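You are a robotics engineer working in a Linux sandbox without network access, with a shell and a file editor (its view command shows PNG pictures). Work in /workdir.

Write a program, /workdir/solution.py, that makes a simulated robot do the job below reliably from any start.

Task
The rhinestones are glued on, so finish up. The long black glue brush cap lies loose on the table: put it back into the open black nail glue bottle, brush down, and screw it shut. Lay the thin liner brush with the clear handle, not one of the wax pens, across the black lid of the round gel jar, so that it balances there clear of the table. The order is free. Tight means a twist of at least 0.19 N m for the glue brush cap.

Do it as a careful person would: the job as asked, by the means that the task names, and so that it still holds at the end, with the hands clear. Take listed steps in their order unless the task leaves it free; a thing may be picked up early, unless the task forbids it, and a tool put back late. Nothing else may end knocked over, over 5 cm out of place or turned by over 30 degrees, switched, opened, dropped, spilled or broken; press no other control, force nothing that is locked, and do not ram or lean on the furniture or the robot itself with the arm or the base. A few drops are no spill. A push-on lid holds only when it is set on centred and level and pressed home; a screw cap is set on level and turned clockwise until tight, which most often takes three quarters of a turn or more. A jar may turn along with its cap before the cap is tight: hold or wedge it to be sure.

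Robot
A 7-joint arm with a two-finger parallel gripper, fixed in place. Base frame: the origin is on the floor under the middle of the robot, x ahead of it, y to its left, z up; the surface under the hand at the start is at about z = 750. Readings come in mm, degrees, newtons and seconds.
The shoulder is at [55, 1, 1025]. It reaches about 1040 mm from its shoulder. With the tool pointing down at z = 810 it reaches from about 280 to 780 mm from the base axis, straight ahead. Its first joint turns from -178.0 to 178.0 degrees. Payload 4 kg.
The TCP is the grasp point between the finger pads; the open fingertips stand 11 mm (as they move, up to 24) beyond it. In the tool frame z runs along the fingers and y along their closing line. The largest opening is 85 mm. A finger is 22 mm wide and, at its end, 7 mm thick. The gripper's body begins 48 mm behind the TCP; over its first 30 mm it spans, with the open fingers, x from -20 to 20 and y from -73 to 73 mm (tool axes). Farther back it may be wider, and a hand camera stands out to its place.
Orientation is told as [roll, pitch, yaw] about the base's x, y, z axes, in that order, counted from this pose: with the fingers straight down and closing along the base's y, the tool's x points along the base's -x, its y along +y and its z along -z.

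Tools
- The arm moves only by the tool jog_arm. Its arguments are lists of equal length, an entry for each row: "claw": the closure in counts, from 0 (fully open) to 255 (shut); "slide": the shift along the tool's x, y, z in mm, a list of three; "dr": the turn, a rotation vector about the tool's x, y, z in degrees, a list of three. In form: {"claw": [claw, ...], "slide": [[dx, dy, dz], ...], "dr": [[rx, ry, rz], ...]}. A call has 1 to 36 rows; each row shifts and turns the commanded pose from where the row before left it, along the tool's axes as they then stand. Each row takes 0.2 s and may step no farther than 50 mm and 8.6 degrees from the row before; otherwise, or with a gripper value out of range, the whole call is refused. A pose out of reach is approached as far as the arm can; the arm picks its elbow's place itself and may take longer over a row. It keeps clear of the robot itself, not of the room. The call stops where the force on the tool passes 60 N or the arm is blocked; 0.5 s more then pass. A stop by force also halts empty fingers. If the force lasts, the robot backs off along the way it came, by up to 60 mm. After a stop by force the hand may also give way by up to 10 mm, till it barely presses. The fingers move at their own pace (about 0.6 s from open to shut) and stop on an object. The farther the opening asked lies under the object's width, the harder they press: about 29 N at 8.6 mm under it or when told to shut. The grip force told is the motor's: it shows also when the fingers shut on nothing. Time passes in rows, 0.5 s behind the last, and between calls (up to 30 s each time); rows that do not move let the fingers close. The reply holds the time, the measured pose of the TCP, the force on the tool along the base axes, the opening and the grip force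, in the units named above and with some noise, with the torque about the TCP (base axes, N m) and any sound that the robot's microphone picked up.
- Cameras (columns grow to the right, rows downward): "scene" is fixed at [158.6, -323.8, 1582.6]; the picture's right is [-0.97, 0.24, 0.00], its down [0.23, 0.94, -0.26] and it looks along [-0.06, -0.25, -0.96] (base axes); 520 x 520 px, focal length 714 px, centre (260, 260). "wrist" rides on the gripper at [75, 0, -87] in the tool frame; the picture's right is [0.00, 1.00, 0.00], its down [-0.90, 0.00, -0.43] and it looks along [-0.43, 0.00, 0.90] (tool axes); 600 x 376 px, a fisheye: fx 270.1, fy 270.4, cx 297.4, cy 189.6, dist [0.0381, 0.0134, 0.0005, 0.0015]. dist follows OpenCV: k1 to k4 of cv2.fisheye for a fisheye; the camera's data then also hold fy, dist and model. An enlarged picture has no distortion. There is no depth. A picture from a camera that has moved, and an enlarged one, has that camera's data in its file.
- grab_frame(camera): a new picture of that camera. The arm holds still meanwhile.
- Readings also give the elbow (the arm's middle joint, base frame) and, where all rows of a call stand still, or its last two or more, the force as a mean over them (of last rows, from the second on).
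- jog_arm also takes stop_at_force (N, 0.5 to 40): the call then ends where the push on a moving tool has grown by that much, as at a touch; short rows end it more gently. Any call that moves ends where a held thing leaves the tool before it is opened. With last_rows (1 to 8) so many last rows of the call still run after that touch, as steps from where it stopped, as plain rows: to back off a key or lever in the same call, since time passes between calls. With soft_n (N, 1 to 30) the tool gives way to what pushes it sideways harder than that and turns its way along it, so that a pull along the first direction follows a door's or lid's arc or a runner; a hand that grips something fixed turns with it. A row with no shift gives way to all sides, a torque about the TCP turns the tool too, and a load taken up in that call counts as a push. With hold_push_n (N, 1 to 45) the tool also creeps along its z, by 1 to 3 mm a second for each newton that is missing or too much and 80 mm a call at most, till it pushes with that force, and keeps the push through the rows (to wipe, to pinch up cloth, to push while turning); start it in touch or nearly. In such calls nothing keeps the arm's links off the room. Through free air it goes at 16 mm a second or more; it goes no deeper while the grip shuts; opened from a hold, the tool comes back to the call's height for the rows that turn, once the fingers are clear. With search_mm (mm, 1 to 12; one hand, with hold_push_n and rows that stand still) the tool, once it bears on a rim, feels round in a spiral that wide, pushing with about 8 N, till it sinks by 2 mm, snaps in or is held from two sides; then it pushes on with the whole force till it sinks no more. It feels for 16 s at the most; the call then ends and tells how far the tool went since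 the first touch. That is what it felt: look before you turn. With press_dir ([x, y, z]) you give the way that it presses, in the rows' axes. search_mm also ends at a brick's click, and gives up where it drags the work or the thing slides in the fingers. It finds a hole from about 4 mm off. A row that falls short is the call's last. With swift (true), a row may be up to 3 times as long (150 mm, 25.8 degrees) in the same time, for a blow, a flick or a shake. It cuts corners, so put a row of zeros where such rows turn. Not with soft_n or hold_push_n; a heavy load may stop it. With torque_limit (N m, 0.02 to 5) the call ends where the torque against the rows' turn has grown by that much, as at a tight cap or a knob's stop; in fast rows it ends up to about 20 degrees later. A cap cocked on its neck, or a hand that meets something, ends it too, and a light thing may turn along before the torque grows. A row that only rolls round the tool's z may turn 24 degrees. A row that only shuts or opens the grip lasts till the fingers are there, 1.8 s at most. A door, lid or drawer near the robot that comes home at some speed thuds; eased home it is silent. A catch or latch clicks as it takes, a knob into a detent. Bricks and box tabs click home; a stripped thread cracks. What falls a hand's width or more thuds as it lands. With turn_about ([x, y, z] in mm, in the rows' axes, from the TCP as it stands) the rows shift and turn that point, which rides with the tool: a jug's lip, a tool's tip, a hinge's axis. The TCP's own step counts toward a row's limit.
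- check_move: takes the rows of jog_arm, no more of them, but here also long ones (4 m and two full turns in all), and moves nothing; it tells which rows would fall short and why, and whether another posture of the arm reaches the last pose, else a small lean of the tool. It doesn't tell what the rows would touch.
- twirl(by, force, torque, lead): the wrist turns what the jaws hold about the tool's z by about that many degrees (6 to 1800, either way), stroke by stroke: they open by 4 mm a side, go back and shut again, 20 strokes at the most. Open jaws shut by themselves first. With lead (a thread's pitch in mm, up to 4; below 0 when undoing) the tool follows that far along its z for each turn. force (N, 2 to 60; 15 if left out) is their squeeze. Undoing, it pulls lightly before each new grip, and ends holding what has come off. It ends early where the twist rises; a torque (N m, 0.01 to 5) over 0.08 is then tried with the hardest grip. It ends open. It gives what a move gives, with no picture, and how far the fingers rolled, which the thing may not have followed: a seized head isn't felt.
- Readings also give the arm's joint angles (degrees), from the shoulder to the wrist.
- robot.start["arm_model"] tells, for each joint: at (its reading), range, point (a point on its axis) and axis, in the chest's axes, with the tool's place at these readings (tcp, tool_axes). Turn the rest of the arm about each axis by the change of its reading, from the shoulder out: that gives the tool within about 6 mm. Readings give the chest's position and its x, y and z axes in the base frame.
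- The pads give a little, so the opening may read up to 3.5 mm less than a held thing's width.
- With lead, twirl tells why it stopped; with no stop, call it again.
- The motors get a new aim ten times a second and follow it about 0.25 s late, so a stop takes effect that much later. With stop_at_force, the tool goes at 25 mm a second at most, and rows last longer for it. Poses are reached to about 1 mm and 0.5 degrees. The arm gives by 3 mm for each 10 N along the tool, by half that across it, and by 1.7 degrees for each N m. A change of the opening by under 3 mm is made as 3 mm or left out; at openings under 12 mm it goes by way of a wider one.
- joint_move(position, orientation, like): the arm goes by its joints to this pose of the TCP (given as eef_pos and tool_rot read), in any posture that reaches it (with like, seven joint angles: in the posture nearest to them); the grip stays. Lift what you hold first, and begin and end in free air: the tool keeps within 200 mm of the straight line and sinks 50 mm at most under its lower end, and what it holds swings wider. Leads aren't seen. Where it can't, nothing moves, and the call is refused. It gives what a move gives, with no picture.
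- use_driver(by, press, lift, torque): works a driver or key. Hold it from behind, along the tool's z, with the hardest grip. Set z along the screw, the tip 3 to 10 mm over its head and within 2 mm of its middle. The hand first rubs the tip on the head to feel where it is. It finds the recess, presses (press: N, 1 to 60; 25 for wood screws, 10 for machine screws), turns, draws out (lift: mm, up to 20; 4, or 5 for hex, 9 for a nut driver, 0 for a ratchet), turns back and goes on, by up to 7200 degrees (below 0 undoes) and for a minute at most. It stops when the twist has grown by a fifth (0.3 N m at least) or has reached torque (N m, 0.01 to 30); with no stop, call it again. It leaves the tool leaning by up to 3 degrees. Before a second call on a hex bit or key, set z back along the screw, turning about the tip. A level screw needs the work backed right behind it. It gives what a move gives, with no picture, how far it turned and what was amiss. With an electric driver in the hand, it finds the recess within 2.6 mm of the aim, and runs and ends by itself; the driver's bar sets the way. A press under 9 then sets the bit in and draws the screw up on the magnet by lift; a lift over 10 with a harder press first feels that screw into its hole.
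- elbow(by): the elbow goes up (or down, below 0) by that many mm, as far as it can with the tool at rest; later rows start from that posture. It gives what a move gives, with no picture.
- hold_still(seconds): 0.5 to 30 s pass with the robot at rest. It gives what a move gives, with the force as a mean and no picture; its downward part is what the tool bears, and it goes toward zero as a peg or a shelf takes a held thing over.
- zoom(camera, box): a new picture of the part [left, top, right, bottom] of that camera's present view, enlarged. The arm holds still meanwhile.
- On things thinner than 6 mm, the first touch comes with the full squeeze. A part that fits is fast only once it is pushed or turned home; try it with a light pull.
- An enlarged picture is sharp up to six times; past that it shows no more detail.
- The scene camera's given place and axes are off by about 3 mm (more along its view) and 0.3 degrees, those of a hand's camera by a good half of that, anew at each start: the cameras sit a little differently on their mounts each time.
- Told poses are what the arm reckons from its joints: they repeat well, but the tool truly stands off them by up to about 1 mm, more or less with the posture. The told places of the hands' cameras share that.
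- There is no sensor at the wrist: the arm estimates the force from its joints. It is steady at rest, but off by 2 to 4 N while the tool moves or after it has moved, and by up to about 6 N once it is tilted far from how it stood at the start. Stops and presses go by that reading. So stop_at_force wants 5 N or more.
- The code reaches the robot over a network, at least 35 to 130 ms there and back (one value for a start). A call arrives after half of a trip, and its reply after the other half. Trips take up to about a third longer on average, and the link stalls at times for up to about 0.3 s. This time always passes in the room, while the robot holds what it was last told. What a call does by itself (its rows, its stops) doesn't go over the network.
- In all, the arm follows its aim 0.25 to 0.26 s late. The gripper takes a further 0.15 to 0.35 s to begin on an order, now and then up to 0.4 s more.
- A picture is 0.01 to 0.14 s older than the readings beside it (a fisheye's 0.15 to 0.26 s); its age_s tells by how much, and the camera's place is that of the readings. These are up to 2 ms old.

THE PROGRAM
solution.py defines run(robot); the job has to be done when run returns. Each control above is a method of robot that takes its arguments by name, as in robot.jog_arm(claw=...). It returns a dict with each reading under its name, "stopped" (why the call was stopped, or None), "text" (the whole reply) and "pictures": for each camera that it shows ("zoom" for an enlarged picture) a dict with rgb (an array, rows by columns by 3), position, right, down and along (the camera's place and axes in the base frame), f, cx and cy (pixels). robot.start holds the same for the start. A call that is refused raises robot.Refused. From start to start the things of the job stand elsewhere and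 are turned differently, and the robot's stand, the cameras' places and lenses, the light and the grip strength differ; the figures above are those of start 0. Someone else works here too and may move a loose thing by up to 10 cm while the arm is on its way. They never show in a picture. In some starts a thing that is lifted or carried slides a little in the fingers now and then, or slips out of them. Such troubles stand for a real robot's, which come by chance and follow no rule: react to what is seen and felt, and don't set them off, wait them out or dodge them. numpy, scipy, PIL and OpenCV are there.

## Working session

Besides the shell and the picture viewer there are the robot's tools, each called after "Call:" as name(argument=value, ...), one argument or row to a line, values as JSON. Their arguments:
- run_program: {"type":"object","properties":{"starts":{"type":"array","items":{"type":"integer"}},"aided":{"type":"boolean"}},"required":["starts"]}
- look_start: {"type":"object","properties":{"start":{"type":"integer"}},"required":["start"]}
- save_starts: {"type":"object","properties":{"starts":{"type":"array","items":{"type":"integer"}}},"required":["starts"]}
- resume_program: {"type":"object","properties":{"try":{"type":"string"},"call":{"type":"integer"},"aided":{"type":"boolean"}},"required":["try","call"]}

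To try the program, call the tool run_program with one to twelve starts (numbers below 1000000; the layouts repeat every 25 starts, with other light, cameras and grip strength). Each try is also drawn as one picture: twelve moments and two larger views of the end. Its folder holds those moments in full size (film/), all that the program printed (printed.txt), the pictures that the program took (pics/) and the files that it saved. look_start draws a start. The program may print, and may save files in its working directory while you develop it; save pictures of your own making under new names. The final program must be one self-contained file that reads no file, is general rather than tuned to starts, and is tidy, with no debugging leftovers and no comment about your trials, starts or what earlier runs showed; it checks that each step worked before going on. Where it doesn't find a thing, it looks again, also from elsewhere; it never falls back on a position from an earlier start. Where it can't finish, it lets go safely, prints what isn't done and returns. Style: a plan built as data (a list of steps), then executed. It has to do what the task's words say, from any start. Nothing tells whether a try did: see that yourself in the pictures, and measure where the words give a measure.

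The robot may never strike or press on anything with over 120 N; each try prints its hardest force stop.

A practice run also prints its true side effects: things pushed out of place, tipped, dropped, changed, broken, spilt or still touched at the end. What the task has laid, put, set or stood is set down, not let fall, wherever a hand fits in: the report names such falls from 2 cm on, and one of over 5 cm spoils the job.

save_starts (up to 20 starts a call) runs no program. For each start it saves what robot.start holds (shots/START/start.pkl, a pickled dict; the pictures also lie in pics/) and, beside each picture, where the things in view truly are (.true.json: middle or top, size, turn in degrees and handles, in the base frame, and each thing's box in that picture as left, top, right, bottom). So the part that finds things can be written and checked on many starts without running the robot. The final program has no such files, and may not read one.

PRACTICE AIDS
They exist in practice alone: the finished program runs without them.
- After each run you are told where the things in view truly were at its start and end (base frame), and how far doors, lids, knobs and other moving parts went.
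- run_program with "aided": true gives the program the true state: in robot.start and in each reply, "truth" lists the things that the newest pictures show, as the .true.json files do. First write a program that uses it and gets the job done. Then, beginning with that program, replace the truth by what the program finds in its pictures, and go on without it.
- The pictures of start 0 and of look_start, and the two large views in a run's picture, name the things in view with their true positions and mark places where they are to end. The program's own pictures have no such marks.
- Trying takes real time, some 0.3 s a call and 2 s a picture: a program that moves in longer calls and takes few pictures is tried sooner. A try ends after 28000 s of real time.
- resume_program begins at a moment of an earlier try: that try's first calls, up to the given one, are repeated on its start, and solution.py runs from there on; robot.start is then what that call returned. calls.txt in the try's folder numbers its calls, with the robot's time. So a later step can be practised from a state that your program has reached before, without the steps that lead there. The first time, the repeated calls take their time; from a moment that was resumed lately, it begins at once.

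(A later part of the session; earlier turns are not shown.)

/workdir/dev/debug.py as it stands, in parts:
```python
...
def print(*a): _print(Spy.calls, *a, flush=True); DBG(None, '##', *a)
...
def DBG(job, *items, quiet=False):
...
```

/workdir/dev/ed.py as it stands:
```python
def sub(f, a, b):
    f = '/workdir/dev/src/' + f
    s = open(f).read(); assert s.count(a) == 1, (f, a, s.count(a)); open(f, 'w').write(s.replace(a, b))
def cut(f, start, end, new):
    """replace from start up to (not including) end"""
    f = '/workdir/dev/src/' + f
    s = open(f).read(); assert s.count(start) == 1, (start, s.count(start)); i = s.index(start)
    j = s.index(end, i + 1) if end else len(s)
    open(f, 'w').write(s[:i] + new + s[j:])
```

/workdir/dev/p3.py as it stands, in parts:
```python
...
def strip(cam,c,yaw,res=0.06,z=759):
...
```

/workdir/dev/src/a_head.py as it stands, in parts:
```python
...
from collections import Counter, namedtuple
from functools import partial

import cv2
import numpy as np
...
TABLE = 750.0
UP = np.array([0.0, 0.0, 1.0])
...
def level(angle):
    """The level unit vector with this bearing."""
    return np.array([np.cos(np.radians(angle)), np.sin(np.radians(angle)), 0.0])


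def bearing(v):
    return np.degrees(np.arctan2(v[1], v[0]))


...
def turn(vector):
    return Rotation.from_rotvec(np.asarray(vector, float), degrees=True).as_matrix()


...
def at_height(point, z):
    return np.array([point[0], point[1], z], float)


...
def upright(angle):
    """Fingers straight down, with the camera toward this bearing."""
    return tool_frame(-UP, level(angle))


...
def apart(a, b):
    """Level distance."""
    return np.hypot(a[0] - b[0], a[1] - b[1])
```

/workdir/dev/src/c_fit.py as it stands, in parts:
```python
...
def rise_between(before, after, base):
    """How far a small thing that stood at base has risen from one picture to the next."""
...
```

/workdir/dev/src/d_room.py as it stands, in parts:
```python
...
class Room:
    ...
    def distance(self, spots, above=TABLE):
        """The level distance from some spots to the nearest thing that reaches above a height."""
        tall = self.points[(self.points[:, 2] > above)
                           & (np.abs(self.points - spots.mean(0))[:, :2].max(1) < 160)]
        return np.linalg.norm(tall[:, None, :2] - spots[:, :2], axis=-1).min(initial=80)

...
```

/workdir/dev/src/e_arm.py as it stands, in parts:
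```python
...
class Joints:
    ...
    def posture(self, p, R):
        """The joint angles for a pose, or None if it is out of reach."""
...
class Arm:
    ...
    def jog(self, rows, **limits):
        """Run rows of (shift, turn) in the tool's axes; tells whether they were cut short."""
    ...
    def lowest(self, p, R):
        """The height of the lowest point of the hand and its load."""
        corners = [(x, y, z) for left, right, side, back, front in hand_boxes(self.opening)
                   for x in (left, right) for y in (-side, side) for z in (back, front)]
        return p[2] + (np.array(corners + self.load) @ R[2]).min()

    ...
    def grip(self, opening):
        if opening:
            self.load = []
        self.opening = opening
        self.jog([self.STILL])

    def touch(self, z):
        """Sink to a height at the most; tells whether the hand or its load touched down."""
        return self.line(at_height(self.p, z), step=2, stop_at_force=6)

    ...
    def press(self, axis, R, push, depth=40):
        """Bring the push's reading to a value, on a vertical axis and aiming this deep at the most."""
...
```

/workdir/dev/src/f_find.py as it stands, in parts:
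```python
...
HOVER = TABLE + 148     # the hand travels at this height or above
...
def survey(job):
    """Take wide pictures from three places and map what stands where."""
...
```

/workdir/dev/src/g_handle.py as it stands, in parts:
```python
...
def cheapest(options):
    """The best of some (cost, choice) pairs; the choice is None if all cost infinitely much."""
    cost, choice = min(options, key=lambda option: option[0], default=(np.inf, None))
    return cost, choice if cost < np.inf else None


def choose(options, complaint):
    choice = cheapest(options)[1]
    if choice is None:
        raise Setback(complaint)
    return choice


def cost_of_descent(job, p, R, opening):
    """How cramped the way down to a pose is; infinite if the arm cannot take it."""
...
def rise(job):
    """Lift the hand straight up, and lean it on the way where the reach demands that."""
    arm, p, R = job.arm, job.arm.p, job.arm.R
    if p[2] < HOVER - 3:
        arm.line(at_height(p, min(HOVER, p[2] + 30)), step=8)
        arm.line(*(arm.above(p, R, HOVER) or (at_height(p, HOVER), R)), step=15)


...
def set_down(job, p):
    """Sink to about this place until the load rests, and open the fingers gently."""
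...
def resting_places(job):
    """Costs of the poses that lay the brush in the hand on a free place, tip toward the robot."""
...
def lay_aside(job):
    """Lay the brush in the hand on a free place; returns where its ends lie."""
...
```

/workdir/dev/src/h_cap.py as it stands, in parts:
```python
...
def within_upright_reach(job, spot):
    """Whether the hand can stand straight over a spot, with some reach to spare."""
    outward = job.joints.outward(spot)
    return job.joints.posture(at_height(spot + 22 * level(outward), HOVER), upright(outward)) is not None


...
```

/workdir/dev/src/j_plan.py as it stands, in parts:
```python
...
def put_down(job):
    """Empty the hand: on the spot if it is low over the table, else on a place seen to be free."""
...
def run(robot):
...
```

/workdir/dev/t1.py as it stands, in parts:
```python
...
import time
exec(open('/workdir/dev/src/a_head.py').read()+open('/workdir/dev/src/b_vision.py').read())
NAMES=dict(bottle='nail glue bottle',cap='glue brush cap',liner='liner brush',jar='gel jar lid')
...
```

```bash
cd /workdir/dev; cat src/g_handle.py src/h_cap.py
```

```text
# ---------------------------------------------------------------- picking up and laying down

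def cheapest(options):
    """The best of some (cost, choice) pairs; the choice is None if all cost infinitely much."""
    cost, choice = min(options, key=lambda option: option[0], default=(np.inf, None))
    return cost, choice if cost < np.inf else None


def choose(options, complaint):
    choice = cheapest(options)[1]
    if choice is None:
        raise Setback(complaint)
    return choice


def cost_of_descent(job, p, R, opening):
    """How cramped the way down to a pose is; infinite if the arm cannot take it."""
    poses = [(p + height * UP, R) for height in (0, 15, 30)]
    if any(job.joints.posture(*pose) is None for pose in poses) or not job.arm.above(p, R, HOVER):
        return np.inf
    gap = min(job.room.clearance(*pose, opening) for pose in poses + [(p + 55 * UP, R)])
    return max(0, 14 - gap) if gap > 3.5 else np.inf


def fingertip_drop(R, opening):
    """How far the lowest corner of the fingertips is below the TCP."""
    return np.abs(R[2]) @ [11, opening / 2 + 5, 24.1]


def low_grip(point, R, opening):
    """The TCP's place for closing on a point with the fingertips just clear of the table."""
    return point + R[:, 2] * (TABLE + 1 + fingertip_drop(R, opening) - point[2]) / R[2, 2]


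def grips_from_above(job, thing, places, opening):
    """Costs of taking a lying thing at these places along it, of which the first is preferred."""
    for along in places:
        for side in (thing.heading, -thing.heading):
            for lean in (0, 6, 12, 20):
                R = tool_frame(job.joints.lean(thing.at, lean) @ -UP, side)
                p = low_grip(thing.at + along * thing.heading, R, opening)
                cost = cost_of_descent(job, p, R, opening) + abs(along - places[0]) / 4 + lean / 3
                yield cost - side @ level(job.joints.outward(p)), (along, R)


def come_down(job, p, R):
    """Travel to above a pose and sink until it is 30 mm below."""
    job.arm.travel(*job.arm.above(p, R, HOVER))
    job.arm.go(p + 30 * UP, R, stop_at_force=12)


def rise(job):
    """Lift the hand straight up, and lean it on the way where the reach demands that."""
    arm, p, R = job.arm, job.arm.p, job.arm.R
    if p[2] < HOVER - 3:
        arm.line(at_height(p, min(HOVER, p[2] + 30)), step=8)
        arm.line(*(arm.above(p, R, HOVER) or (at_height(p, HOVER), R)), step=15)


def pick_up(job, name, along, R, opening, width, ends):
    """Take a lying thing at a point along it, after a last look from just above, and lift it."""
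    arm, thing = job.arm, job.seen[name]
    arm.grip(opening)
    come_down(job, low_grip(thing.at + along * thing.heading, R, opening), R)
    cam = arm.picture(thing.at, CLOSE_LOOKS[name][0])
    seen = recognise(cam, name, thing.at, 12, thing.heading, ease=0.12)
    if not seen or apart(seen.at, thing.at) > 8:
        raise Setback(f"the {name} is no longer where it was")
    seen = seen._replace(at=seen.at + (thing.at - seen.at) @ seen.heading * seen.heading)
    R = turn(UP * wrap(bearing(seen.heading) - bearing(thing.heading))) @ R
    p = low_grip(seen.at + along * seen.heading, R, opening)
    arm.go(p + 7 * UP, R, stop_at_force=8)
    if not arm.touch(p[2] - 11) or arm.p[2] > p[2] + 2.5:
        raise Setback("the fingers did not come down on the table")
    DBG(job, 'touch', arm.p[2] - fingertip_drop(arm.R, opening), seen.at - thing.at)  #D
    arm.line(arm.p + 1.2 * UP)
    arm.grip(0)
    DBG(job, 'grip', arm.gap)  #D
    if abs(arm.gap - width) > 0.15 * width:
        raise Setback(f"the fingers did not close on the {name}")
    arm.load = [(seen.at + end * seen.heading - arm.p) @ arm.R * [1, 0, 1] for end in ends]
    job.rest = arm.p, arm.R
    rise(job)


def set_down(job, p):
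    """Sink to about this place until the load rests, and open the fingers gently."""
    arm = job.arm
    arm.go(p + 6 * UP, stop_at_force=8)
    if not arm.touch(p[2] - 11):
        raise Setback("nothing is there to set it on")
    DBG(job, 'set down', arm.p - p)  #D
    arm.line(arm.p + 0.6 * UP)
    width = arm.gap
    arm.grip(width + 5)
    arm.grip(width + 13)
    rise(job)


def resting_places(job):
    """Costs of the poses that lay the brush in the hand on a free place, tip toward the robot."""
    (rest, taken), (end, tip) = job.rest, job.arm.load
    for x in range(-180, 181, 30):
        for y in range(-180, 181, 30):
            p = at_height(job.centre + [x, y, 0], rest[2])
            R = turn(UP * (job.joints.outward(p) + 180 - bearing(taken @ (tip - end)))) @ taken
            line = p + np.linspace(R @ end, R @ tip, 12)
            free = job.room.distance(line)
            if free > 22 and job.room.inland(line[-1]) > 20 and apart(p, job.joints.shoulder) < 630:
                yield cost_of_descent(job, p, R, 32) + max(0, 65 - free) / 3 + apart(p, rest) / 50, (p, R)


def lay_aside(job):
    """Lay the brush in the hand on a free place; returns where its ends lie."""
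    p, R = choose(resting_places(job), "no room to lay it down")
    DBG(job, 'aside', p, cheapest(resting_places(job))[0])  #D
    ends = [p + R @ end for end in job.arm.load]
    come_down(job, p, R)
    set_down(job, p)
    return ends


# ---------------------------------------------------------------- setting the cap on

BOTTLE_OPENING = 38
CAP_OPENING = 30
CAP_WIDTH = 2 * CAP_RADIUS
CAP_ENDS = (-30, CAP_LENGTH - 30)       # top and brush tip, from the point that is sighted
SKIRT = HANDLE[-1][0] / CAP_LENGTH      # where the handle ends, as a share of the cap's length


def insertions(job, top, axis):
    """Costs of the orientations for setting the cap on, held with this top and axis in the tool's axes."""
    bottle = job.seen["bottle"].at
    tilt = np.arctan2(axis[2], -axis[0])
    for swing in range(-100, 101, 10):
        R = tool_frame(np.cos(tilt) * level(job.joints.outward(bottle) + swing) - np.sin(tilt) * UP, UP)
        p = at_height(bottle, LOOSE) - R @ top
        postures = [job.joints.posture(p + height * UP, R) for height in (-5, 45, 95)]
        if all(q is not None for q in postures):
            gap = job.room.clearance(p - 5 * UP, R, 40)
            leeway = min(min(job.joints.leeway(q), abs(q[5])) for q in postures)
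            if gap > 4:
                yield max(0, 20 - gap) + max(0, 15 - leeway) + abs(swing) / 20, R


def cap_grips(job):
    """Costs of the ways to take the cap crosswise so that it can be set on the bottle."""
    cap = job.seen["cap"]
    for tilt in (15, 20, 10, 5):
        R = tool_frame(np.tan(np.radians(tilt)) * cap.heading - UP, -cap.heading)
        for along in (-12, -17, -6, 0, 5):
            p = low_grip(cap.at + along * cap.heading, R, CAP_OPENING)
            cost = cost_of_descent(job, p, R, CAP_OPENING)
            if cost < np.inf:
                top = cap.at + CAP_ENDS[0] * cap.heading
                cost += cheapest(insertions(job, (top - p) @ R, cap.heading @ R))[0]
                yield cost + abs(tilt - 15) / 2 + abs(along + 12) / 4, (along, R)


def within_upright_reach(job, spot):
    """Whether the hand can stand straight over a spot, with some reach to spare."""
    outward = job.joints.outward(spot)
    return job.joints.posture(at_height(spot + 22 * level(outward), HOVER), upright(outward)) is not None


def bottle_shifts(job):
    """Costs of the short, straight ways to a place where the hand can work on bottle and cap."""
    start, cap = at_height(job.seen["bottle"].at, MOUTH - 5), job.seen["cap"]
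    cap_line = cap.at + np.linspace(*CAP_ENDS, 20)[:, None] * cap.heading
    outward = job.joints.outward(start)
    holds = [(0, upright(outward + side)) for side in range(-90, 90, 30)]
    holds += [(lean / 3, job.joints.lean(start, lean) @ upright(outward)) for lean in (10, 20, 30)]
    holds = [(cost + cost_of_descent(job, start, R, BOTTLE_OPENING), R) for cost, R in holds]
    for distance in (20, 32, 44, 60, 80, 110, 140):
        for angle in range(0, 360, 15):
            way = np.linspace(start, start + distance * level(angle), 12)[1:]
            from_cap = np.linalg.norm((way[:, None] - cap_line)[..., :2], axis=-1)
            if (within_upright_reach(job, way[-1]) and job.room.inland(way[-1]) > 50
                    and job.room.distance(way) > 17 and from_cap.min() > 24 and from_cap[-1, :10].min() > 60):
                for cost, R in sorted(holds, key=lambda hold: hold[0])[:3]:
                    cost += max(cost_of_descent(job, p, R, BOTTLE_OPENING) for p in way[::-5])
                    yield cost + distance / 4, (start, way[-1], R)


def shift_bottle(job):
    arm, bottle = job.arm, job.seen["bottle"]
    job.room.remove(at_height(bottle.at, TABLE), UP, BOTTLE)
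    start, goal, R = choose(bottle_shifts(job), "no room to move the bottle")
    DBG(job, 'shift', start, goal)  #D
    arm.grip(BOTTLE_OPENING)
    come_down(job, start, R)
    if not recognise(arm.picture(bottle.at, 45), "bottle", bottle.at, 3, ease=0.15):
        raise Setback("the bottle is no longer there")
    arm.go(start, R, step=8, stop_at_force=8)
    arm.grip(0)
    DBG(job, 'bottle grip', arm.gap)  #D
    if not 18 < arm.gap < 29:
        raise Setback("the fingers did not close on the bottle")
    arm.load = [(at_height(start, z) - arm.p) @ arm.R for z in (MOUTH, TABLE)]
    job.rest = arm.p, arm.R
    arm.line(start + 6 * UP, step=3)
    arm.go(goal + 6 * UP, step=6, stop_at_force=8)
    set_down(job, goal)
    job.seen["bottle"] = bottle._replace(at=at_height(goal, bottle.at[2]))
    arm.grip(85)
    gauge_bottle(job)


def relay_cap(job):
    along, R = choose(grips_from_above(job, job.seen["cap"], (-2, -10, 6, -18, 14), CAP_OPENING),
                      "no room to take the cap")
    pick_up(job, "cap", along, R, CAP_OPENING, CAP_WIDTH, CAP_ENDS)
    top, tip = lay_aside(job)
    job.arm.grip(85)
    heading = level(bearing(tip - top))
    cap = inspect(job, "cap", Sighting(at_height(top, KINDS["cap"].height) - CAP_ENDS[0] * heading, heading, 1))
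    if not cap:
        raise Setback("the cap rolled away")
    job.seen["cap"] = cap


def make_room(job):
    """Move the bottle a little, or turn the cap round, if the hand could not work as they are."""
    bottle, cap = job.seen["bottle"], job.seen["cap"]
    job.room.remove(cap.at + CAP_ENDS[0] * cap.heading, cap.heading, HANDLE + BRUSH)
    job.room.add(at_height(bottle.at, TABLE), UP, BOTTLE)
    if not within_upright_reach(job, bottle.at):
        shift_bottle(job)
    elif not cheapest(cap_grips(job))[1] and apart(bottle.at, cap.at) < 60:
        shift_bottle(job)
    if not cheapest(cap_grips(job))[1]:
        relay_cap(job)


def take_cap(job):
    along, R = choose(cap_grips(job), "no room to take the cap")
    DBG(job, 'cap grip', along + 30, np.degrees(np.arccos(-R[2, 2])), cheapest(cap_grips(job))[0])  #D
    pick_up(job, "cap", along, R, CAP_OPENING, CAP_WIDTH, CAP_ENDS)


def gauge_held_cap(job):
    """Measure anew how the cap sits in the fingers; returns the picture."""
    arm = job.arm
    cam = arm.picture(arm.held(0.4), 55)
    top, axis, across = arm.held(0), unit(arm.held(1) - arm.held(0)), arm.R[:, 1]
    parts = [(HANDLE, 1, None), (BRUSH, -1, HANDLE), (STICKER, -1, None)]
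    sideways, fits = np.cross(axis, across), []
    for along, aside in ((0, 0), (5, 0), (0, 5), (0, -5), (-5, 0), (10, 0), (10, 5), (10, -5), (16, 0)):
        start = top + along * axis + aside * sideways
        fits.append(fit_outline([cam], parts, start, axis, np.eye(3), (across, sideways)))
        if fits[-1][2] > 0.62:
            break
    top, axis, share = max(fits, key=lambda fit: fit[2])
    load = [(end - arm.p) @ arm.R for end in (top, top + CAP_LENGTH * axis)]
    DBG(job, 'held', share, len(fits), load[0] - arm.load[0], load[1] - arm.load[1], arm.gap)  #D
    SAVE(cam, [(top, axis, p[0]) for p in parts])  #D
    if share < 0.45:
        raise Setback("the cap sits askew in the fingers")
    arm.load = load
    return cam


def bottle_in(job, cam):
    """Correct the bottle's place from a picture past the cap in the hand; tells whether it shows."""
    bottle = job.seen["bottle"]
    base, _, share = fit_outline([cam], [(BOTTLE, 1, None)], at_height(bottle.at, TABLE), UP, np.eye(3)[:2])
    DBG(job, 'bottle in view', share, (base - bottle.at)[:2])  #D
    SAVE(cam, [(base, UP, BOTTLE)])  #D
    if share > 0.17:
        job.seen["bottle"] = bottle._replace(at=at_height(base, bottle.at[2]))
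    return share > 0.17


def cap_over(job, R, point):
    """The pose near R that holds the cap upright with the brush's tip at a point."""
    top, tip = job.arm.load
    R = turn(np.degrees(np.cross(R @ unit(tip - top), -UP))) @ R
    return point - R @ tip, R


def aim_cap(job):
    """Bring the brush's tip just above the bottle's mouth."""
    arm, mouth = job.arm, at_height(job.seen["bottle"].at, MOUTH)
    top, tip = arm.load
    R = choose(insertions(job, top, unit(tip - top)), "no room to set the cap on")
    arm.travel(*cap_over(job, R, mouth + 40 * UP))
    DBG(job, 'hover', np.round(arm.q))  #D
    gauge_held_cap(job)
    arm.go(*cap_over(job, R, mouth + 6 * UP), stop_at_force=8)
    if not bottle_in(job, gauge_held_cap(job)):
        raise Setback("the bottle is no longer there")
    arm.line(arm.p + np.round(at_height(job.seen["bottle"].at - arm.held(0.75), -2)))


def thread_has_caught(job):
    """Lift the cap a little: once it sits on the neck, the bottle comes up with it."""
    arm, mouth = job.arm, at_height(job.seen["bottle"].at, MOUTH)
    before = arm.picture(mouth, 45)
    bottle_in(job, before)
    arm.line(arm.p + 7 * UP, step=2)
    after = arm.picture(mouth, 45)
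    DBG(job, 'lifted', rise_between(before, after, at_height(job.seen["bottle"].at, TABLE)))  #D
    return rise_between(before, after, at_height(job.seen["bottle"].at, TABLE)) > 2


def miss_on_rim(job, p, R):
    """How far the cap was off the mouth when it stood on the rim with the hand in this pose."""
    top, tip = job.arm.load
    eye = p + R @ job.arm.eye
    sight = p + R @ (top + SKIRT * (tip - top)) - eye
    return eye + sight * (MOUTH - eye[2]) / sight[2] - at_height(job.seen["bottle"].at, MOUTH)


def set_cap_on(job):
    """Lower the cap; where it stands on the bottle's rim, see how far off it is and try again."""
    arm = job.arm
    raster = [np.array([x, y, 0]) for x in range(-7, 8) for y in range(-7, 8)]
    place, tried, aims = np.zeros(3), [], []
    for _ in range(12):
        if not arm.touch(arm.p[2] - (arm.held(0)[2] - LOOSE) - 13):
            raise Setback("the cap did not meet the bottle")
        DBG(job, 'peck', place[:2], arm.held(0)[2] - LOOSE, (arm.held(SKIRT) - job.seen["bottle"].at)[:2])  #D
        if arm.held(0)[2] > LOOSE + 20:
            raise Setback("the brush did not go into the bottle")
        p, R = arm.p, arm.R
        if thread_has_caught(job):
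            break
        arm.line(at_height(arm.p, p[2] + 30), step=6)
        gauge_held_cap(job)
        DBG(job, 'miss', miss_on_rim(job, p, R)[:2])  #D
        tried.append(place)
        aims.append(place - miss_on_rim(job, p, R))
        better = min(raster, key=lambda spot: apart(spot, np.mean(aims[-2:], 0))
                     + 0.9 * sum(apart(spot, other) < 0.5 for other in tried))
        arm.line(arm.p + better - place - 20 * UP, step=6)
        place = better
    else:
        raise Setback("the cap does not go onto the neck")
    job.seen["sticker"] = Sighting(at_height(job.seen["bottle"].at, LOOSE), UP, 1)
    arm.touch(p[2] - 11)
    arm.grip(24)
    arm.grip(40)
    arm.go(arm.p + 75 * UP, step=10)


# ---------------------------------------------------------------- screwing it shut

STROKE = 240
THREAD_PUSH = 10        # N while the cap runs down its thread
HOLDING_PUSH = 46       # N with which the table keeps the bottle from turning,
LEAST_PUSH = 34         # and the least that will do
TIGHT = 0.22            # N m: the 0.19 that are asked, and room for the error of the reading


def gauge_top(job, near, swing):
    """Fix the cap's top from two sides, turning the open hand by swing; glare calls for a third."""
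    sights = []
    for angle in (0, swing, -swing / 2):
        if len(sights) == 2:
            break
        if angle:
            job.arm.roll(angle)
        cam = job.arm.picture(near, 25)
        seen = recognise(cam, "sticker", near, 14, ease=0.12)
        if seen:
            ray = unit(seen.at - cam["position"])
            sights.append((np.eye(3) - np.outer(ray, ray), seen.at))
    if len(sights) < 2:
        raise Setback("the cap is not on the bottle")
    top = np.linalg.solve(sum(across for across, _ in sights), sum(across @ at for across, at in sights))
    miss = max(np.linalg.norm(across @ (top - at)) for across, at in sights)
    DBG(job, 'top', top, miss)  #D
    if miss > 1.5 or not HOME - 3 < top[2] < LOOSE + 7:
        raise Setback("the cap's top is not where it should be")
    job.seen["sticker"] = Sighting(top, UP, 1)
    return top


def find_top(job):
    """Stand the open hand over the cap on the bottle: where it was left, or else wherever it is."""
    arm = job.arm
    if "sticker" not in job.seen:
        survey(job)
        find(job, "sticker")
    top = job.seen.pop("sticker").at
    arm.travel(at_height(top, HOVER), upright(job.joints.outward(top)))
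    arm.grip(36)
    gauge_top(job, top, -STROKE / 2)


def screw_down(job):
    """Turn the cap clockwise, stroke by stroke under a light push, until it sinks no more."""
    arm, top = job.arm, job.seen["sticker"].at
    for _ in range(7):
        R = upright(job.joints.outward(top) + STROKE / 2)
        arm.go(at_height(top, arm.p[2]), R)
        arm.go(top - 8 * UP, step=10, stop_at_force=10)
        arm.grip(0)
        if abs(arm.gap - CAP_WIDTH) > 3:
            raise Setback("the fingers did not close on the cap")
        idle = arm.push
        arm.press(top, R, idle + THREAD_PUSH)
        arm.roll(STROKE)
        arm.press(arm.p, arm.R, idle)
        arm.grip(32)
        before, top = top, gauge_top(job, top, -STROKE)
        if top[2] < HOME + 1.5 and before[2] - top[2] < 1.2:
            return
    raise Setback("the cap does not go down its thread")


def tighten(job):
    """Press on the cap with the shut fingertips, so that the table holds the bottle, and turn."""
    arm, top = job.arm, job.seen["sticker"].at
    R = upright(job.joints.outward(top) + 60)
    arm.go(arm.p + (top[2] + 36 - arm.p[2]) * UP)
    arm.grip(0)
    arm.go(top + 28 * UP, R)
    idle = arm.push
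    arm.press(top, R, idle + HOLDING_PUSH)
    DBG(job, 'pressed', idle, arm.push, arm.p - top, apart(top, job.joints.shoulder))  #D
    for _ in range(2):
        arm.roll(25, 2.5)
        arm.line(at_height(top, arm.p[2]), upright(bearing(arm.R[:, 0])))
    held = arm.push - idle > LEAST_PUSH
    yaw, push = bearing(arm.R[:, 0]), arm.push  #D
    tight = any(arm.roll(12, 2, torque_limit=TIGHT) for _ in range(3))
    DBG(job, 'tight', tight, wrap(yaw - bearing(arm.R[:, 0])), push, arm.p - top)  #D
    arm.press(arm.p, arm.R, idle)
    arm.go(at_height(top, HOVER), step=10)
    arm.grip(36)
    if gauge_top(job, top, 120)[2] > HOME + 3 or not (held and tight):
        raise Setback("the cap is not tight")
```

```bash
cd /workdir/dev; cat src/i_liner.py src/j_plan.py; echo ------; cat debug.py; echo -----; cat x40.py; echo -----; cat x41.py; echo ----; cat ed.py; cat ../runs/038_start83/log.txt | cut -c1-220
```

```text
# ---------------------------------------------------------------- the liner brush

LINER_OPENING = 24
LINER_ENDS = (-77, 77)
BALANCE = 0.47          # where the liner balances, as a share of its length from the blunt end


def take_liner(job):
    liner, jar, top = job.seen["liner"], job.seen["jar"], job.seen.get("sticker")
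    job.room.remove(liner.at, liner.heading, LINER)
    for thing, profile in ((jar, JAR), (top, CAPPED)):
        if thing:
            job.room.remove(at_height(thing.at, TABLE), UP, profile)
            job.room.add(at_height(thing.at, TABLE), UP, profile)
    grips = list(grips_from_above(job, liner, (-5, 7, -17, 19, -29, -41), LINER_OPENING))
    along, R = choose(grips, "no room to take the liner")
    DBG(job, 'liner grip', along, np.degrees(np.arccos(-R[2, 2])), cheapest(grips)[0])  #D
    pick_up(job, "liner", along, R, LINER_OPENING, 2 * LINER_RADIUS, LINER_ENDS)


def layings(job):
    """Costs of the poses that lay the liner across the lid, as level as it lay on the table."""
    jar, (end, tip) = job.seen["jar"].at, job.arm.load
    for swing in range(-180, 180, 15):
        R = turn(swing * UP) @ job.rest[1]
        p = jar + LINER_RADIUS * UP - R @ (end + BALANCE * (tip - end))
        free = job.room.distance(p + np.linspace(R @ end, R @ tip, 30), LID - 10)
        if free > 8:
            yield cost_of_descent(job, p, R, LINER_OPENING) + max(0, 35 - free) / 2 + abs(swing) / 90, (p, R)


def balance_point(liner):
    return liner.at + (LINER_ENDS[0] + BALANCE * (LINER_ENDS[1] - LINER_ENDS[0])) * liner.heading


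def lay_liner(job):
    """Hold the liner over the jar, see where both are, and set it down on the lid's middle."""
    arm, jar = job.arm, job.seen["jar"]
    job.room.remove(at_height(jar.at, TABLE), UP, JAR)
    p, R = choose(layings(job), "no room over the jar")
    DBG(job, 'laying', cheapest(layings(job))[0])  #D
    come_down(job, p, R)
    cam = arm.picture(jar.at, 120)
    jar = recognise(cam, "jar", jar.at, 8, ease=0.16)
    if not jar:
        raise Setback("the jar is no longer there")
    liner = Sighting(arm.held(0.5), unit(arm.held(1) - arm.held(0)), 1)
    seen = recognise(cam, "laid liner", liner.at, 20, liner.heading)
    DBG(job, 'in hand', seen and (seen.at - liner.at) @ arm.R, arm.gap)  #D
    SAVE(cam, [])  #D
    if seen:
        liner = liner._replace(at=liner.at + (seen.at - liner.at) @ liner.heading * liner.heading)
    job.seen["jar"] = jar._replace(heading=liner.heading)
    set_down(job, at_height(arm.p + jar.at - balance_point(liner), p[2]))


def check_liner(job):
    """See that the liner has stayed with its balance point well within the lid."""
    jar = job.seen["jar"]
    job.arm.grip(85)
    liner = inspect(job, "laid liner", jar._replace(at=jar.at + LINER_RADIUS * UP))
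    DBG(job, 'check', liner and balance_point(liner) - jar.at)  #D
    if not liner or apart(balance_point(liner), jar.at) > LID_RING:
        raise Setback("the liner does not lie on the lid")


# ---------------------------------------------------------------- the plan

CAP_GOAL = "the cap screwed tight on the glue bottle"
LINER_GOAL = "the liner brush laid across the jar's lid"
ATTEMPTS = 8

# After a setback the work goes on from the step named in retry.
Step = namedtuple("Step", "goal name action retry")
PLAN = [
    Step(CAP_GOAL, "survey", survey, "survey"),
    Step(CAP_GOAL, "find the bottle", partial(find, name="bottle"), "find the cap's top"),
    Step(CAP_GOAL, "gauge the bottle", gauge_bottle, "survey"),
    Step(CAP_GOAL, "find the cap", partial(find, name="cap"), "find the cap's top"),
    Step(CAP_GOAL, "make room", make_room, "survey"),
    Step(CAP_GOAL, "take the cap", take_cap, "survey"),
    Step(CAP_GOAL, "aim the cap", aim_cap, "survey"),
    Step(CAP_GOAL, "set the cap on", set_cap_on, "survey"),
    Step(CAP_GOAL, "find the cap's top", find_top, "survey"),
    Step(CAP_GOAL, "screw the cap down", screw_down, "find the cap's top"),
    Step(CAP_GOAL, "tighten the cap", tighten, "find the cap's top"),
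    Step(LINER_GOAL, "survey again", survey, "survey again"),
    Step(LINER_GOAL, "find the jar", partial(find, name="jar"), "survey again"),
    Step(LINER_GOAL, "find the liner", partial(find, name="liner"), "check the liner"),
    Step(LINER_GOAL, "take the liner", take_liner, "survey again"),
    Step(LINER_GOAL, "lay the liner", lay_liner, "survey again"),
    Step(LINER_GOAL, "check the liner", check_liner, "survey again"),
]


def put_down(job):
    """Empty the hand: on the spot if it is low over the table, else on a place seen to be free."""
    arm = job.arm
    arm.jog([arm.STILL])
    if arm.load and arm.p[2] < job.rest[0][2] + 30:
        set_down(job, at_height(arm.p, job.rest[0][2]))
    elif arm.load:
        arm.line(arm.p + max(0, HOVER - 24 - arm.lowest(arm.p, arm.R)) * UP, step=8)
        survey(job)
        lay_aside(job)


def withdraw(job):
    """Take the push off, open the fingers a little and lift the hand clear."""
    arm = job.arm
    if arm.push > 7:
        arm.press(arm.p, arm.R, 2)
    if not arm.load:
        arm.grip(max(arm.opening, arm.gap + 13 if arm.gap > 4 and not arm.opening else 0))
    rise(job)


def recover(job):
    for action in (put_down, put_down, withdraw):
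        try:
            action(job)
        except (Setback, job.robot.Refused) as trouble:
            print(f"while letting go: {trouble}")


def run(robot):
    job = Job(robot)
    names = [step.name for step in PLAN]
    setbacks, undone, index = Counter(), [], 0
    while index < len(PLAN):
        step = PLAN[index]
        index += 1
        if step.goal in undone:
            continue
        try:
            DBG(job, '--', step.name)  #D
            step.action(job)
        except (Setback, robot.Refused) as trouble:
            print(f"{step.name}: {trouble}")
            recover(job)
            job.setbacks += 1
            setbacks[step.goal] += 1
            if setbacks[step.goal] < ATTEMPTS:
                index = names.index(step.retry)
            else:
                undone.append(step.goal)
    print("Not done: " + "; ".join(undone) if undone else "Done.")
------


# ---- development wrapper
import time as _time
_n = [0]
_print = print
def print(*a): _print(Spy.calls, *a, flush=True); DBG(None, '##', *a)
_truth = {}
def _f(x):
    if isinstance(x, Sighting): return f"<{_f(x.at)} {bearing(x.heading):.1f} s{x.score:.2f}>"
    if isinstance(x, (float, np.floating)): return f"{x:.2f}"
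    if isinstance(x, (np.ndarray, list, tuple)): return "[" + " ".join(_f(v) for v in x) + "]"
    return str(x)
def DBG(job, *items, quiet=False):
    t = ""
    if _truth.pop('new', None):
        c, b, l = (_truth.get(k) for k in ('glue brush cap', 'nail glue bottle', 'liner brush'))
        if c: t += f" C{c['centre']}t{c['tilt']}"
        if b: t += f" B{b['centre'][:2]}y{b['yaw']}t{b['tilt']}"
        if b and c and c['tilt'] < 20: t += f" rel{(c['yaw'] - b['yaw']) % 360}"
        if l and not c: t += f" L{l['centre']}y{l['yaw']}t{l['tilt']}"
    with open('log.txt', 'a') as f: _print(f"{Spy.calls:3d}", *[_f(x) for x in items], t.replace('.0', ''), file=f)
def SAVE(cam, items):
    im = cv2.convertScaleAbs(cam['rgb'][..., ::-1].copy(), alpha=1.4)
    for base, axis, prof in items:
        for u, v in outline(cam, base, axis, prof)[0].astype(int): im[v, u] = (0, 255, 0)
    _n[0] += 1; cv2.imwrite(f"dbg_{Spy.calls:03d}_{_n[0]}.png", im)
class Spy:
    calls = 0
    def __init__(s, robot): s._r = robot; s.start = robot.start; s.Refused = robot.Refused
    def __getattr__(s, name):
        def call(**k):
            o = getattr(s._r, name)(**k); Spy.calls += 1
            if o.get('truth') and o.get('pictures'):
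                _truth.clear(); _truth.update({t['name']: t for t in o['truth']}); _truth['new'] = True
            odd = [l for l in o['text'].split('\n') if 'sound' in l.lower() or 'heard' in l.lower()]
            if odd or (o['stopped'] and 'stop_at_force' not in k): DBG(None, '   !', odd, str(o['stopped'])[:60])
            return o
        return call
_note = Arm.note
def _noted(self, reply): self.reply = reply; _note(self, reply)
Arm.note = _noted
_recognise = recognise
def recognise(cam, name, near, span, heading=None, ease=0):
    seen = _recognise(cam, name, near, span, heading, ease)
    if name != 'sticker' or not seen: DBG(None, '  recognise', name, seen or ('NO', sharpen(cam, name, near, span, heading)))
    return seen
_run = run
def run(robot):
    t = _time.process_time()
    try: _run(Spy(robot))
    finally: print('cpu', round(_time.process_time() - t), 'calls', Spy.calls)
-----

# ---- experiment: let go of the load in mid-carry, once per thing
_heed = Arm.heed
_drop = {}
def _dropping(self, reply):
    if self.load and not self.opening:
        what = 'liner' if np.linalg.norm(self.load[0] - self.load[1]) > 120 else 'cap' if np.linalg.norm(self.load[0] - self.load[1]) > 80 else 'bottle'
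        rng = np.random.default_rng(int(abs(self.robot.start['eef_pos'][0]) * 10) + len(what))
        _drop.setdefault(what, {'cap': rng.integers(1, 7), 'liner': rng.integers(1, 5), 'bottle': -1}[what])
        _drop[what] -= 1
        if _drop[what] == 0:
            print('DROP', what, reply['eef_pos'], reply['tool_rot'])
            z = [[0, 0, 0]]
            self.robot.jog_arm(claw=[int(255 - 3 * (reply['finger_gap'] + 6))], slide=z, dr=z)
            reply = self.robot.jog_arm(claw=[255], slide=z, dr=z)
    return _heed(self, reply)
Arm.heed = _dropping
-----

# ---- experiment: believe the bottle / jar / cap / liner to be elsewhere once, as if it had been moved
_done = set()
def _shifted(action, name):
    def act(job):
        if name not in _done:
            _done.add(name)
            rng = np.random.default_rng(int(abs(job.robot.start['eef_pos'][0]) * 10) + len(name))
            for _ in range(200):
                d = rng.uniform(12, 100) * level(rng.uniform(0, 360))
                at = job.seen[name].at + d
                if name == 'bottle' and not within_upright_reach(job, at): continue
                if job.room.inland(at) > 30 and (np.linalg.norm(d) < 30 or job.room.distance(at[None], TABLE + 20) > 30): break
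            print('SHIFT', name, np.round(d))
            job.seen[name] = job.seen[name]._replace(at=at)
        action(job)
    return act
for _i, _s in enumerate(PLAN):
    _k = {'aim the cap': 'bottle', 'lay the liner': 'jar', 'find the cap\'s top': 'sticker'}.get(_s.name)
    if _k: PLAN[_i] = _s._replace(action=_shifted(_s.action, _k))
----
def sub(f, a, b):
    f = '/workdir/dev/src/' + f
    s = open(f).read(); assert s.count(a) == 1, (f, a, s.count(a)); open(f, 'w').write(s.replace(a, b))
def cut(f, start, end, new):
    """replace from start up to (not including) end"""
    f = '/workdir/dev/src/' + f
    s = open(f).read(); assert s.count(start) == 1, (start, s.count(start)); i = s.index(start)
    j = s.index(end, i + 1) if end else len(s)
    open(f, 'w').write(s[:i] + new + s[j:])
  0 -- survey 
 14 -- find the bottle  C[280, -567, 759]t90 B[345, -650]y-93t0
 18   recognise bottle <[345.31 -651.66 780.00] 0.0 s0.87>  C[280, -567, 759]t90 B[345, -650]y-93t0
 18 -- gauge the bottle 
 21   recognise bottle <[344.61 -649.26 780.00] 0.0 s0.90>  C[280, -567, 759]t90 B[345, -650]y-93t0
 24   recognise bottle <[341.51 -651.96 780.00] 0.0 s0.86>  C[280, -567, 759]t90 B[345, -650]y-93t0
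 24 bottle 344.37 -650.35 [-1.02 0.79 0.84] 
 24 -- find the cap 
 28   recognise cap <[278.91 -586.06 759.00] 89.0 s0.71>  C[280, -567, 759]t90 B[345, -650]y-93t0
 28 -- make room 
 28 shift [344.37 -650.35 802.00] [344.37 -618.35 802.00] 
 34   recognise bottle <[343.67 -650.35 780.00] 0.0 s0.89>  C[280, -567, 759]t90 B[345, -650]y-93t0
 36 bottle grip 22.40 
 42 set down [0.23 -0.85 -0.30] 
 51   recognise bottle <[345.07 -618.75 780.00] 0.0 s0.91>  C[280, -567, 759]t90 B[345, -618]y-93t0
 54   recognise bottle <[342.67 -619.35 780.00] 0.0 s0.88>  C[280, -567, 759]t90 B[345, -618]y-93t0
 54 bottle 345.06 -618.63 [-0.14 -0.09 0.06] 
 54 -- take the cap 
 54 cap grip 24 5.00 25.44 
 59   recognise cap <[278.91 -586.36 759.00] 88.5 s0.70>  C[280, -567, 759]t90 B[345, -618]y-93t0
 61 touch 750.11 [0.01 -0.00 0.00] 
 63 grip 18.40 
 65 -- aim the cap 
 65 ## SHIFT bottle [-54.00 -14.00 0.00] 
 74 hover [-87.00 56.00 -1.00 118.00 37.00 -80.00 -3.00] 
 75 held 0.74 1 [-1.45 0.24 1.62] [-1.58 -0.23 -0.05] 18.00  C[291, -631, 893]t0 B[345, -618]y-93t0 rel133
 77 held 0.72 1 [-0.24 0.08 0.55] [-0.27 -0.05 0.09] 18.00  C[291, -630, 861]t2 B[345, -618]y-93t0 rel133
 77 bottle in view 0.01 [-1.58 -0.28] 
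 77 ## aim the cap: the bottle is no longer there 
 96 aside [261.11 -578.16 776.40] 0.97  C[140, -500, 1021]t85 B[345, -618]y-93t0
101 set down [0.39 -0.44 0.00] 
108 -- survey 
119 -- find the bottle  C[254, -554, 759]t90 B[345, -618]y-93t0
123   recognise bottle <[344.91 -618.96 780.00] 0.0 s0.92>  C[254, -554, 759]t90 B[345, -618]y-93t0
123 -- gauge the bottle 
126   recognise bottle <[344.91 -618.66 780.00] 0.0 s0.92>  C[254, -554, 759]t90 B[345, -618]y-93t0
129   recognise bottle <[342.51 -619.66 780.00] 0.0 s0.88>  C[254, -554, 759]t90 B[345, -618]y-93t0
129 bottle 344.79 -618.66 [-0.13 -0.05 0.19] 
129 -- find the cap 
133   recognise cap <[258.91 -570.36 759.00] 109.0 s0.81>  C[254, -554, 759]t90 B[345, -618]y-93t0
133 -- make room 
133 shift [344.79 -618.66 802.00] [362.11 -608.66 802.00] 
140   recognise bottle <[344.49 -619.36 780.00] 0.0 s0.92>  C[254, -554, 759]t90 B[345, -618]y-93t0
142 bottle grip 22.40 
146 set down [-0.31 -0.04 0.10] 
155   recognise bottle <[361.41 -607.96 780.00] 0.0 s0.91>  C[254, -554, 759]t90 B[362, -608]y-93t0
158   recognise bottle <[359.41 -608.96 780.00] 0.0 s0.87>  C[254, -554, 759]t90 B[362, -608]y-93t0
158 bottle 361.52 -608.06 [0.07 0.12 -0.61] 
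158 -- take the cap 
158 cap grip 13 15.00 1.25 
164   recognise cap <[258.91 -571.06 759.00] 109.0 s0.57>  C[254, -554, 759]t90 B[362, -608]y-93t0
166 touch 750.24 [-0.22 -0.07 0.00] 
168 grip 18.00 
170 -- aim the cap 
179 hover [-63.00 45.00 1.00 123.00 0.00 -62.00 -0.00] 
180 held 0.80 1 [-1.28 0.06 1.29] [-1.63 0.46 -0.03] 18.00  C[362, -606, 894]t1 B[362, -608]y-93t0 rel109
182 held 0.82 1 [0.05 0.29 0.10] [0.07 0.01 0.17] 18.00  C[362, -606, 862]t1 B[362, -608]y-93t0 rel109
182 bottle in view 0.49 [-0.02 -1.10] 
183 -- set the cap on 
184 peck [0.00 0.00] -1.27 [0.03 -0.03] 
185 bottle in view 0.58 [0.07 -0.19]  C[362, -607, 811]t1 B[362, -607]y-93t1 rel109
187 lifted 8.00  C[363, -607, 817]t1 B[363, -608]y-93t1 rel109
192 -- find the cap's top 
192 ## SHIFT sticker [53.00 63.00 0.00] 
202   recognise sticker [NO <[402.87 -552.08 858.00] 0.0 s0.26>]  C[363, -608, 810]t0 B[363, -608]y-93t0 rel109
206   recognise sticker [NO <[424.47 -539.48 858.00] 0.0 s0.34>]  C[363, -608, 810]t0 B[363, -608]y-93t0 rel109
206 ## find the cap's top: the cap is not on the bottle 
209 -- survey 
221 -- find the bottle  C[363, -608, 810]t0 B[363, -608]y-93t0 rel109
224   recognise bottle [NO <[79.21 -525.26 780.00] 0.0 s0.62>]  C[363, -608, 810]t0 B[363, -608]y-93t0 rel109
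229   recognise bottle <[361.91 -609.96 780.00] 0.0 s0.78>  C[363, -608, 810]t0 B[363, -608]y-93t0 rel109
229 -- gauge the bottle 
232   recognise bottle [NO <[363.01 -608.56 780.00] 0.0 s0.76>]  C[363, -608, 810]t0 B[363, -608]y-93t0 rel109
232 ## gauge the bottle: the bottle is no longer there 
235 -- survey 
247 -- find the bottle  C[363, -608, 810]t0 B[363, -608]y-93t0 rel109
250   recognise bottle [NO <[72.61 -522.26 780.00] 0.0 s0.65>]  C[363, -608, 810]t0 B[363, -608]y-93t0 rel109
255   recognise bottle [NO <[362.61 -609.46 780.00] 0.0 s0.76>]  C[363, -608, 810]t0 B[363, -608]y-93t0 rel109
256 ## find the bottle: no bottle in sight  C[363, -608, 810]t0 B[363, -608]y-93t0 rel109
259 -- find the cap's top 
281 top [362.75 -608.80 858.16] 0.44  C[363, -608, 810]t0 B[363, -608]y-93t0 rel109
281 -- screw the cap down 
293 top [363.27 -608.76 855.95] 0.34  C[364, -608, 808]t0 B[364, -608]y-96t0 rel232
304 top [363.70 -609.40 853.59] 0.35  C[364, -609, 806]t0 B[364, -609]y-114t0 rel10
316 top [363.87 -608.63 851.66] 0.45  C[364, -609, 803]t0 B[364, -609]y-120t0 rel136
329 top [365.10 -609.47 851.69] 0.06  C[366, -609, 803]t0 B[366, -609]y3t0 rel133
329 -- tighten the cap 
341 pressed -0.80 39.30 [0.60 -0.83 23.11] 681.53 
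346    ! [] stopped in row 3: the torque grew by the amount asked; the c 
346 tight True 1.70 38.10 [0.40 -0.93 23.61] 
353 top [365.32 -609.64 851.85] 0.52  C[366, -609, 803]t0 B[366, -609]y-36t0 rel121
353 -- survey again 
365 -- find the jar  C[366, -609, 803]t0 B[366, -609]y-36t0 rel121
368   recognise jar <[114.41 -646.06 795.00] 0.0 s0.84>  C[366, -609, 803]t0 B[366, -609]y-36t0 rel121
368 -- find the liner 
371   recognise liner <[129.91 -574.06 754.50] -68.0 s0.82>  C[366, -609, 803]t0 B[366, -609]y-36t0 rel121
371 -- take the liner 
371 liner grip -5 0.00 -0.97 
377   recognise liner <[130.01 -574.66 754.50] -68.0 s0.78>  C[366, -609, 803]t0 B[366, -609]y-36t0 rel121
379 touch 750.48 [-0.12 -0.05 0.00] 
381 grip 8.80 
383 -- lay the liner 
383 ## SHIFT jar [-13.00 19.00 0.00] 
383 laying 10.17 
387   recognise jar [NO <[106.11 -636.09 795.00] 0.0 s0.08>]  C[366, -609, 803]t0 B[366, -609]y-36t0 rel121
387 ## lay the liner: the jar is no longer there 
399 ## while letting go: no room to lay it down  C[366, -609, 803]t0 B[366, -609]y-36t0 rel121
411 ## while letting go: no room to lay it down  C[366, -609, 803]t0 B[366, -609]y-36t0 rel121
411 -- survey again 
421 -- find the jar  C[366, -609, 803]t0 B[366, -609]y-36t0 rel121
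424   recognise jar <[114.91 -645.46 795.00] 0.0 s0.68>  C[366, -609, 803]t0 B[366, -609]y-36t0 rel121
424 -- find the liner 
427   recognise liner [NO <[363.91 -491.46 754.50] -107.0 s0.39>]  C[366, -609, 803]t0 B[366, -609]y-36t0 rel121
430   recognise liner [NO <[69.51 -493.76 754.50] -122.5 s0.37>]  C[366, -609, 803]t0 B[366, -609]y-36t0 rel121
433   recognise liner [NO <[90.11 -444.36 754.50] 140.0 s0.29>]  C[366, -609, 803]t0 B[366, -609]y-36t0 rel121
437   recognise liner [NO <[74.41 -526.76 754.50] -122.5 s0.36>]  C[366, -609, 803]t0 B[366, -609]y-36t0 rel121
437 ## find the liner: no liner in sight 
450 ## while letting go: no room to lay it down  C[366, -609, 803]t0 B[366, -609]y-36t0 rel121
462 ## while letting go: no room to lay it down  C[366, -609, 803]t0 B[366, -609]y-36t0 rel121
462 -- check the liner 
463    ! [heard: thud] None 
466   recognise laid liner [NO <[87.31 -642.66 799.50] -80.0 s0.37>]  C[366, -609, 803]t0 B[366, -609]y-36t0 rel121
466 check None 
466 ## check the liner: the liner does not lie on the lid 
469 -- survey again 
480 -- find the jar  C[366, -609, 803]t0 B[366, -609]y-36t0 rel121
483   recognise jar <[114.41 -645.96 795.00] 0.0 s0.84>  C[366, -609, 803]t0 B[366, -609]y-36t0 rel121
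483 -- find the liner 
487   recognise liner [NO <[52.41 -507.66 754.50] 96.5 s0.41>]  C[366, -609, 803]t0 B[366, -609]y-36t0 rel121
490   recognise liner [NO <[357.51 -503.16 754.50] -67.0 s0.36>]  C[366, -609, 803]t0 B[366, -609]y-36t0 rel121
491 ## find the liner: no liner in sight  C[366, -609, 803]t0 B[366, -609]y-36t0 rel121
494 -- check the liner 
499   recognise laid liner [NO <[86.41 -646.96 799.50] -79.0 s0.38>]  C[366, -609, 803]t0 B[366, -609]y-36t0 rel121
499 check None 
499 ## check the liner: the liner does not lie on the lid 
502 -- survey again 
513 -- find the jar  C[366, -609, 803]t0 B[366, -609]y-36t0 rel121
516   recognise jar <[114.61 -645.66 795.00] 0.0 s0.86>  C[366, -609, 803]t0 B[366, -609]y-36t0 rel121
516 -- find the liner 
520   recognise liner [NO <[52.41 -507.36 754.50] 97.0 s0.40>]  C[366, -609, 803]t0 B[366, -609]y-36t0 rel121
523   recognise liner [NO <[357.91 -503.06 754.50] -67.0 s0.36>]  C[366, -609, 803]t0 B[366, -609]y-36t0 rel121
524 ## find the liner: no liner in sight  C[366, -609, 803]t0 B[366, -609]y-36t0 rel121
527 -- check the liner 
532   recognise laid liner [NO <[86.61 -638.66 799.50] -79.0 s0.37>]  C[366, -609, 803]t0 B[366, -609]y-36t0 rel121
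532 check None 
532 ## check the liner: the liner does not lie on the lid 
535 -- survey again 
547 -- find the jar  C[366, -609, 803]t0 B[366, -609]y-36t0 rel121
550   recognise jar <[114.61 -645.66 795.00] 0.0 s0.83>  C[366, -609, 803]t0 B[366, -609]y-36t0 rel121
550 -- find the liner 
553   recognise liner [NO <[358.21 -502.76 754.50] -67.0 s0.36>]  C[366, -609, 803]t0 B[366, -609]y-36t0 rel121
556   recognise liner [NO <[56.31 -536.06 754.50] -83.5 s0.36>]  C[366, -609, 803]t0 B[366, -609]y-36t0 rel121
557 ## find the liner: no liner in sight  C[366, -609, 803]t0 B[366, -609]y-36t0 rel121
560 ## Not done: the liner brush laid across the jar's lid 
560 ## cpu 223 calls 560 
```

```bash
cd /workdir/dev; cp -r src src_bak_038; python3 - <<'E'
from ed import *
cut('g_handle.py','def resting_places(job):','def lay_aside(job):','''def resting_places(job):
    """Costs of the poses that lay the brush in the hand on the table, best with its tip toward the robot."""
    (rest, taken), (end, tip) = job.rest, job.arm.load
    yield 100, job.rest
    for x, y, swing in product(range(-180, 181, 30), range(-180, 181, 30), range(-135, 181, 45)):
        p = at_height(job.centre + [x, y, 0], rest[2])
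        R = turn(UP * (job.joints.outward(p) + 180 + swing - bearing(taken @ (tip - end)))) @ taken
        line = p + np.linspace(R @ end, R @ tip, 16)
        if apart(p, job.joints.shoulder) < 630 and min(map(job.room.inland, line[::15])) > 20:
            free = job.room.distance(line)
            if free > 18:
                cost = max(0, 65 - free) / 3 + abs(swing) / 9 + apart(p, rest) / 50
                yield cost + cost_of_descent(job, p, R, 32), (p, R)


''')
sub('g_handle.py','''    p, R = choose(resting_places(job), "no room to lay it down")
    DBG(job, 'aside', p, cheapest(resting_places(job))[0])  #D
''','''    p, R = cheapest(resting_places(job))[1]
    DBG(job, 'aside', p, bearing(R[:, 0]), sorted(c for c, _ in resting_places(job))[:3])  #D
''')
sub('a_head.py','from functools import partial\n','from functools import partial\nfrom itertools import product\n')
cut('j_plan.py','def put_down(job):','def run(robot):','''def put_down(job):
    """Empty the hand: on the spot if it is low over the table, else on a place seen to be free."""
    arm = job.arm
    arm.jog([arm.STILL])
    if arm.load and arm.p[2] < job.rest[0][2] + 30:
        set_down(job, at_height(arm.p, job.rest[0][2]))
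    elif arm.load:
        arm.line(arm.p + max(0, HOVER - 24 - arm.lowest(arm.p, arm.R)) * UP, step=8)
        survey(job)
        lay_aside(job)


def withdraw(job):
    """Take any push off, open the fingers a little and lift the hand; a load touches down first."""
    arm = job.arm
    if arm.load:
        arm.touch(TABLE)
    if arm.push > 7:
        arm.press(arm.p, arm.R, 2)
    if not arm.opening and arm.gap > 4:
        arm.grip(arm.gap + 13)
    rise(job)


def recover(job):
    for action in (put_down, put_down, withdraw, withdraw):
        try:
            action(job)
        except (Setback, job.robot.Refused) as trouble:
            print(f"while letting go: {trouble}")


''')
sub('h_cap.py','''def within_upright_reach(job, spot):
    """Whether the hand can stand straight over a spot, with some reach to spare."""
    outward = job.joints.outward(spot)
    return job.joints.posture(at_height(spot + 22 * level(outward), HOVER), upright(outward)) is not None
''','''def within_upright_reach(job, spot, spare=22):
    """Whether the hand can stand straight over a spot, with some reach to spare."""
    outward = job.joints.outward(spot)
    farther = at_height(spot + spare * level(outward), HOVER)
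    return job.joints.posture(farther, upright(outward)) is not None
''')
sub('h_cap.py','for distance in (20, 32, 44, 60, 80, 110, 140):','for distance in (20, 28, 36, 44, 60, 80, 110, 140):')
sub('h_cap.py','if (within_upright_reach(job, way[-1]) and','if (within_upright_reach(job, way[-1], 25) and')
sub('h_cap.py','''    DBG(job, 'lifted', rise_between(before, after, at_height(job.seen["bottle"].at, TABLE)))  #D
    return rise_between(before, after, at_height(job.seen["bottle"].at, TABLE)) > 2
''','''    lifted = rise_between(before, after, at_height(job.seen["bottle"].at, TABLE))
    DBG(job, 'lifted', lifted)  #D
    return lifted > 2
''')
E
./build.sh x41.py; grep -h "^ *[0-9]* shift" ../runs/03[345]*/log.txt | python3 -c "
import sys,re,numpy as np
for l in sys.stdin:
    v=[float(x) for x in re.findall(r'-?\d+\.\d+',l)]
    print(l.strip(), round(np.hypot(v[0]-v[3],v[1]-v[4])))
"
```

```text
1448 ../solution.py
25 shift [189.49 -614.73 802.00] [166.87 -592.11 802.00] 32
32 shift [344.89 -650.06 802.00] [344.89 -618.06 802.00] 32
```

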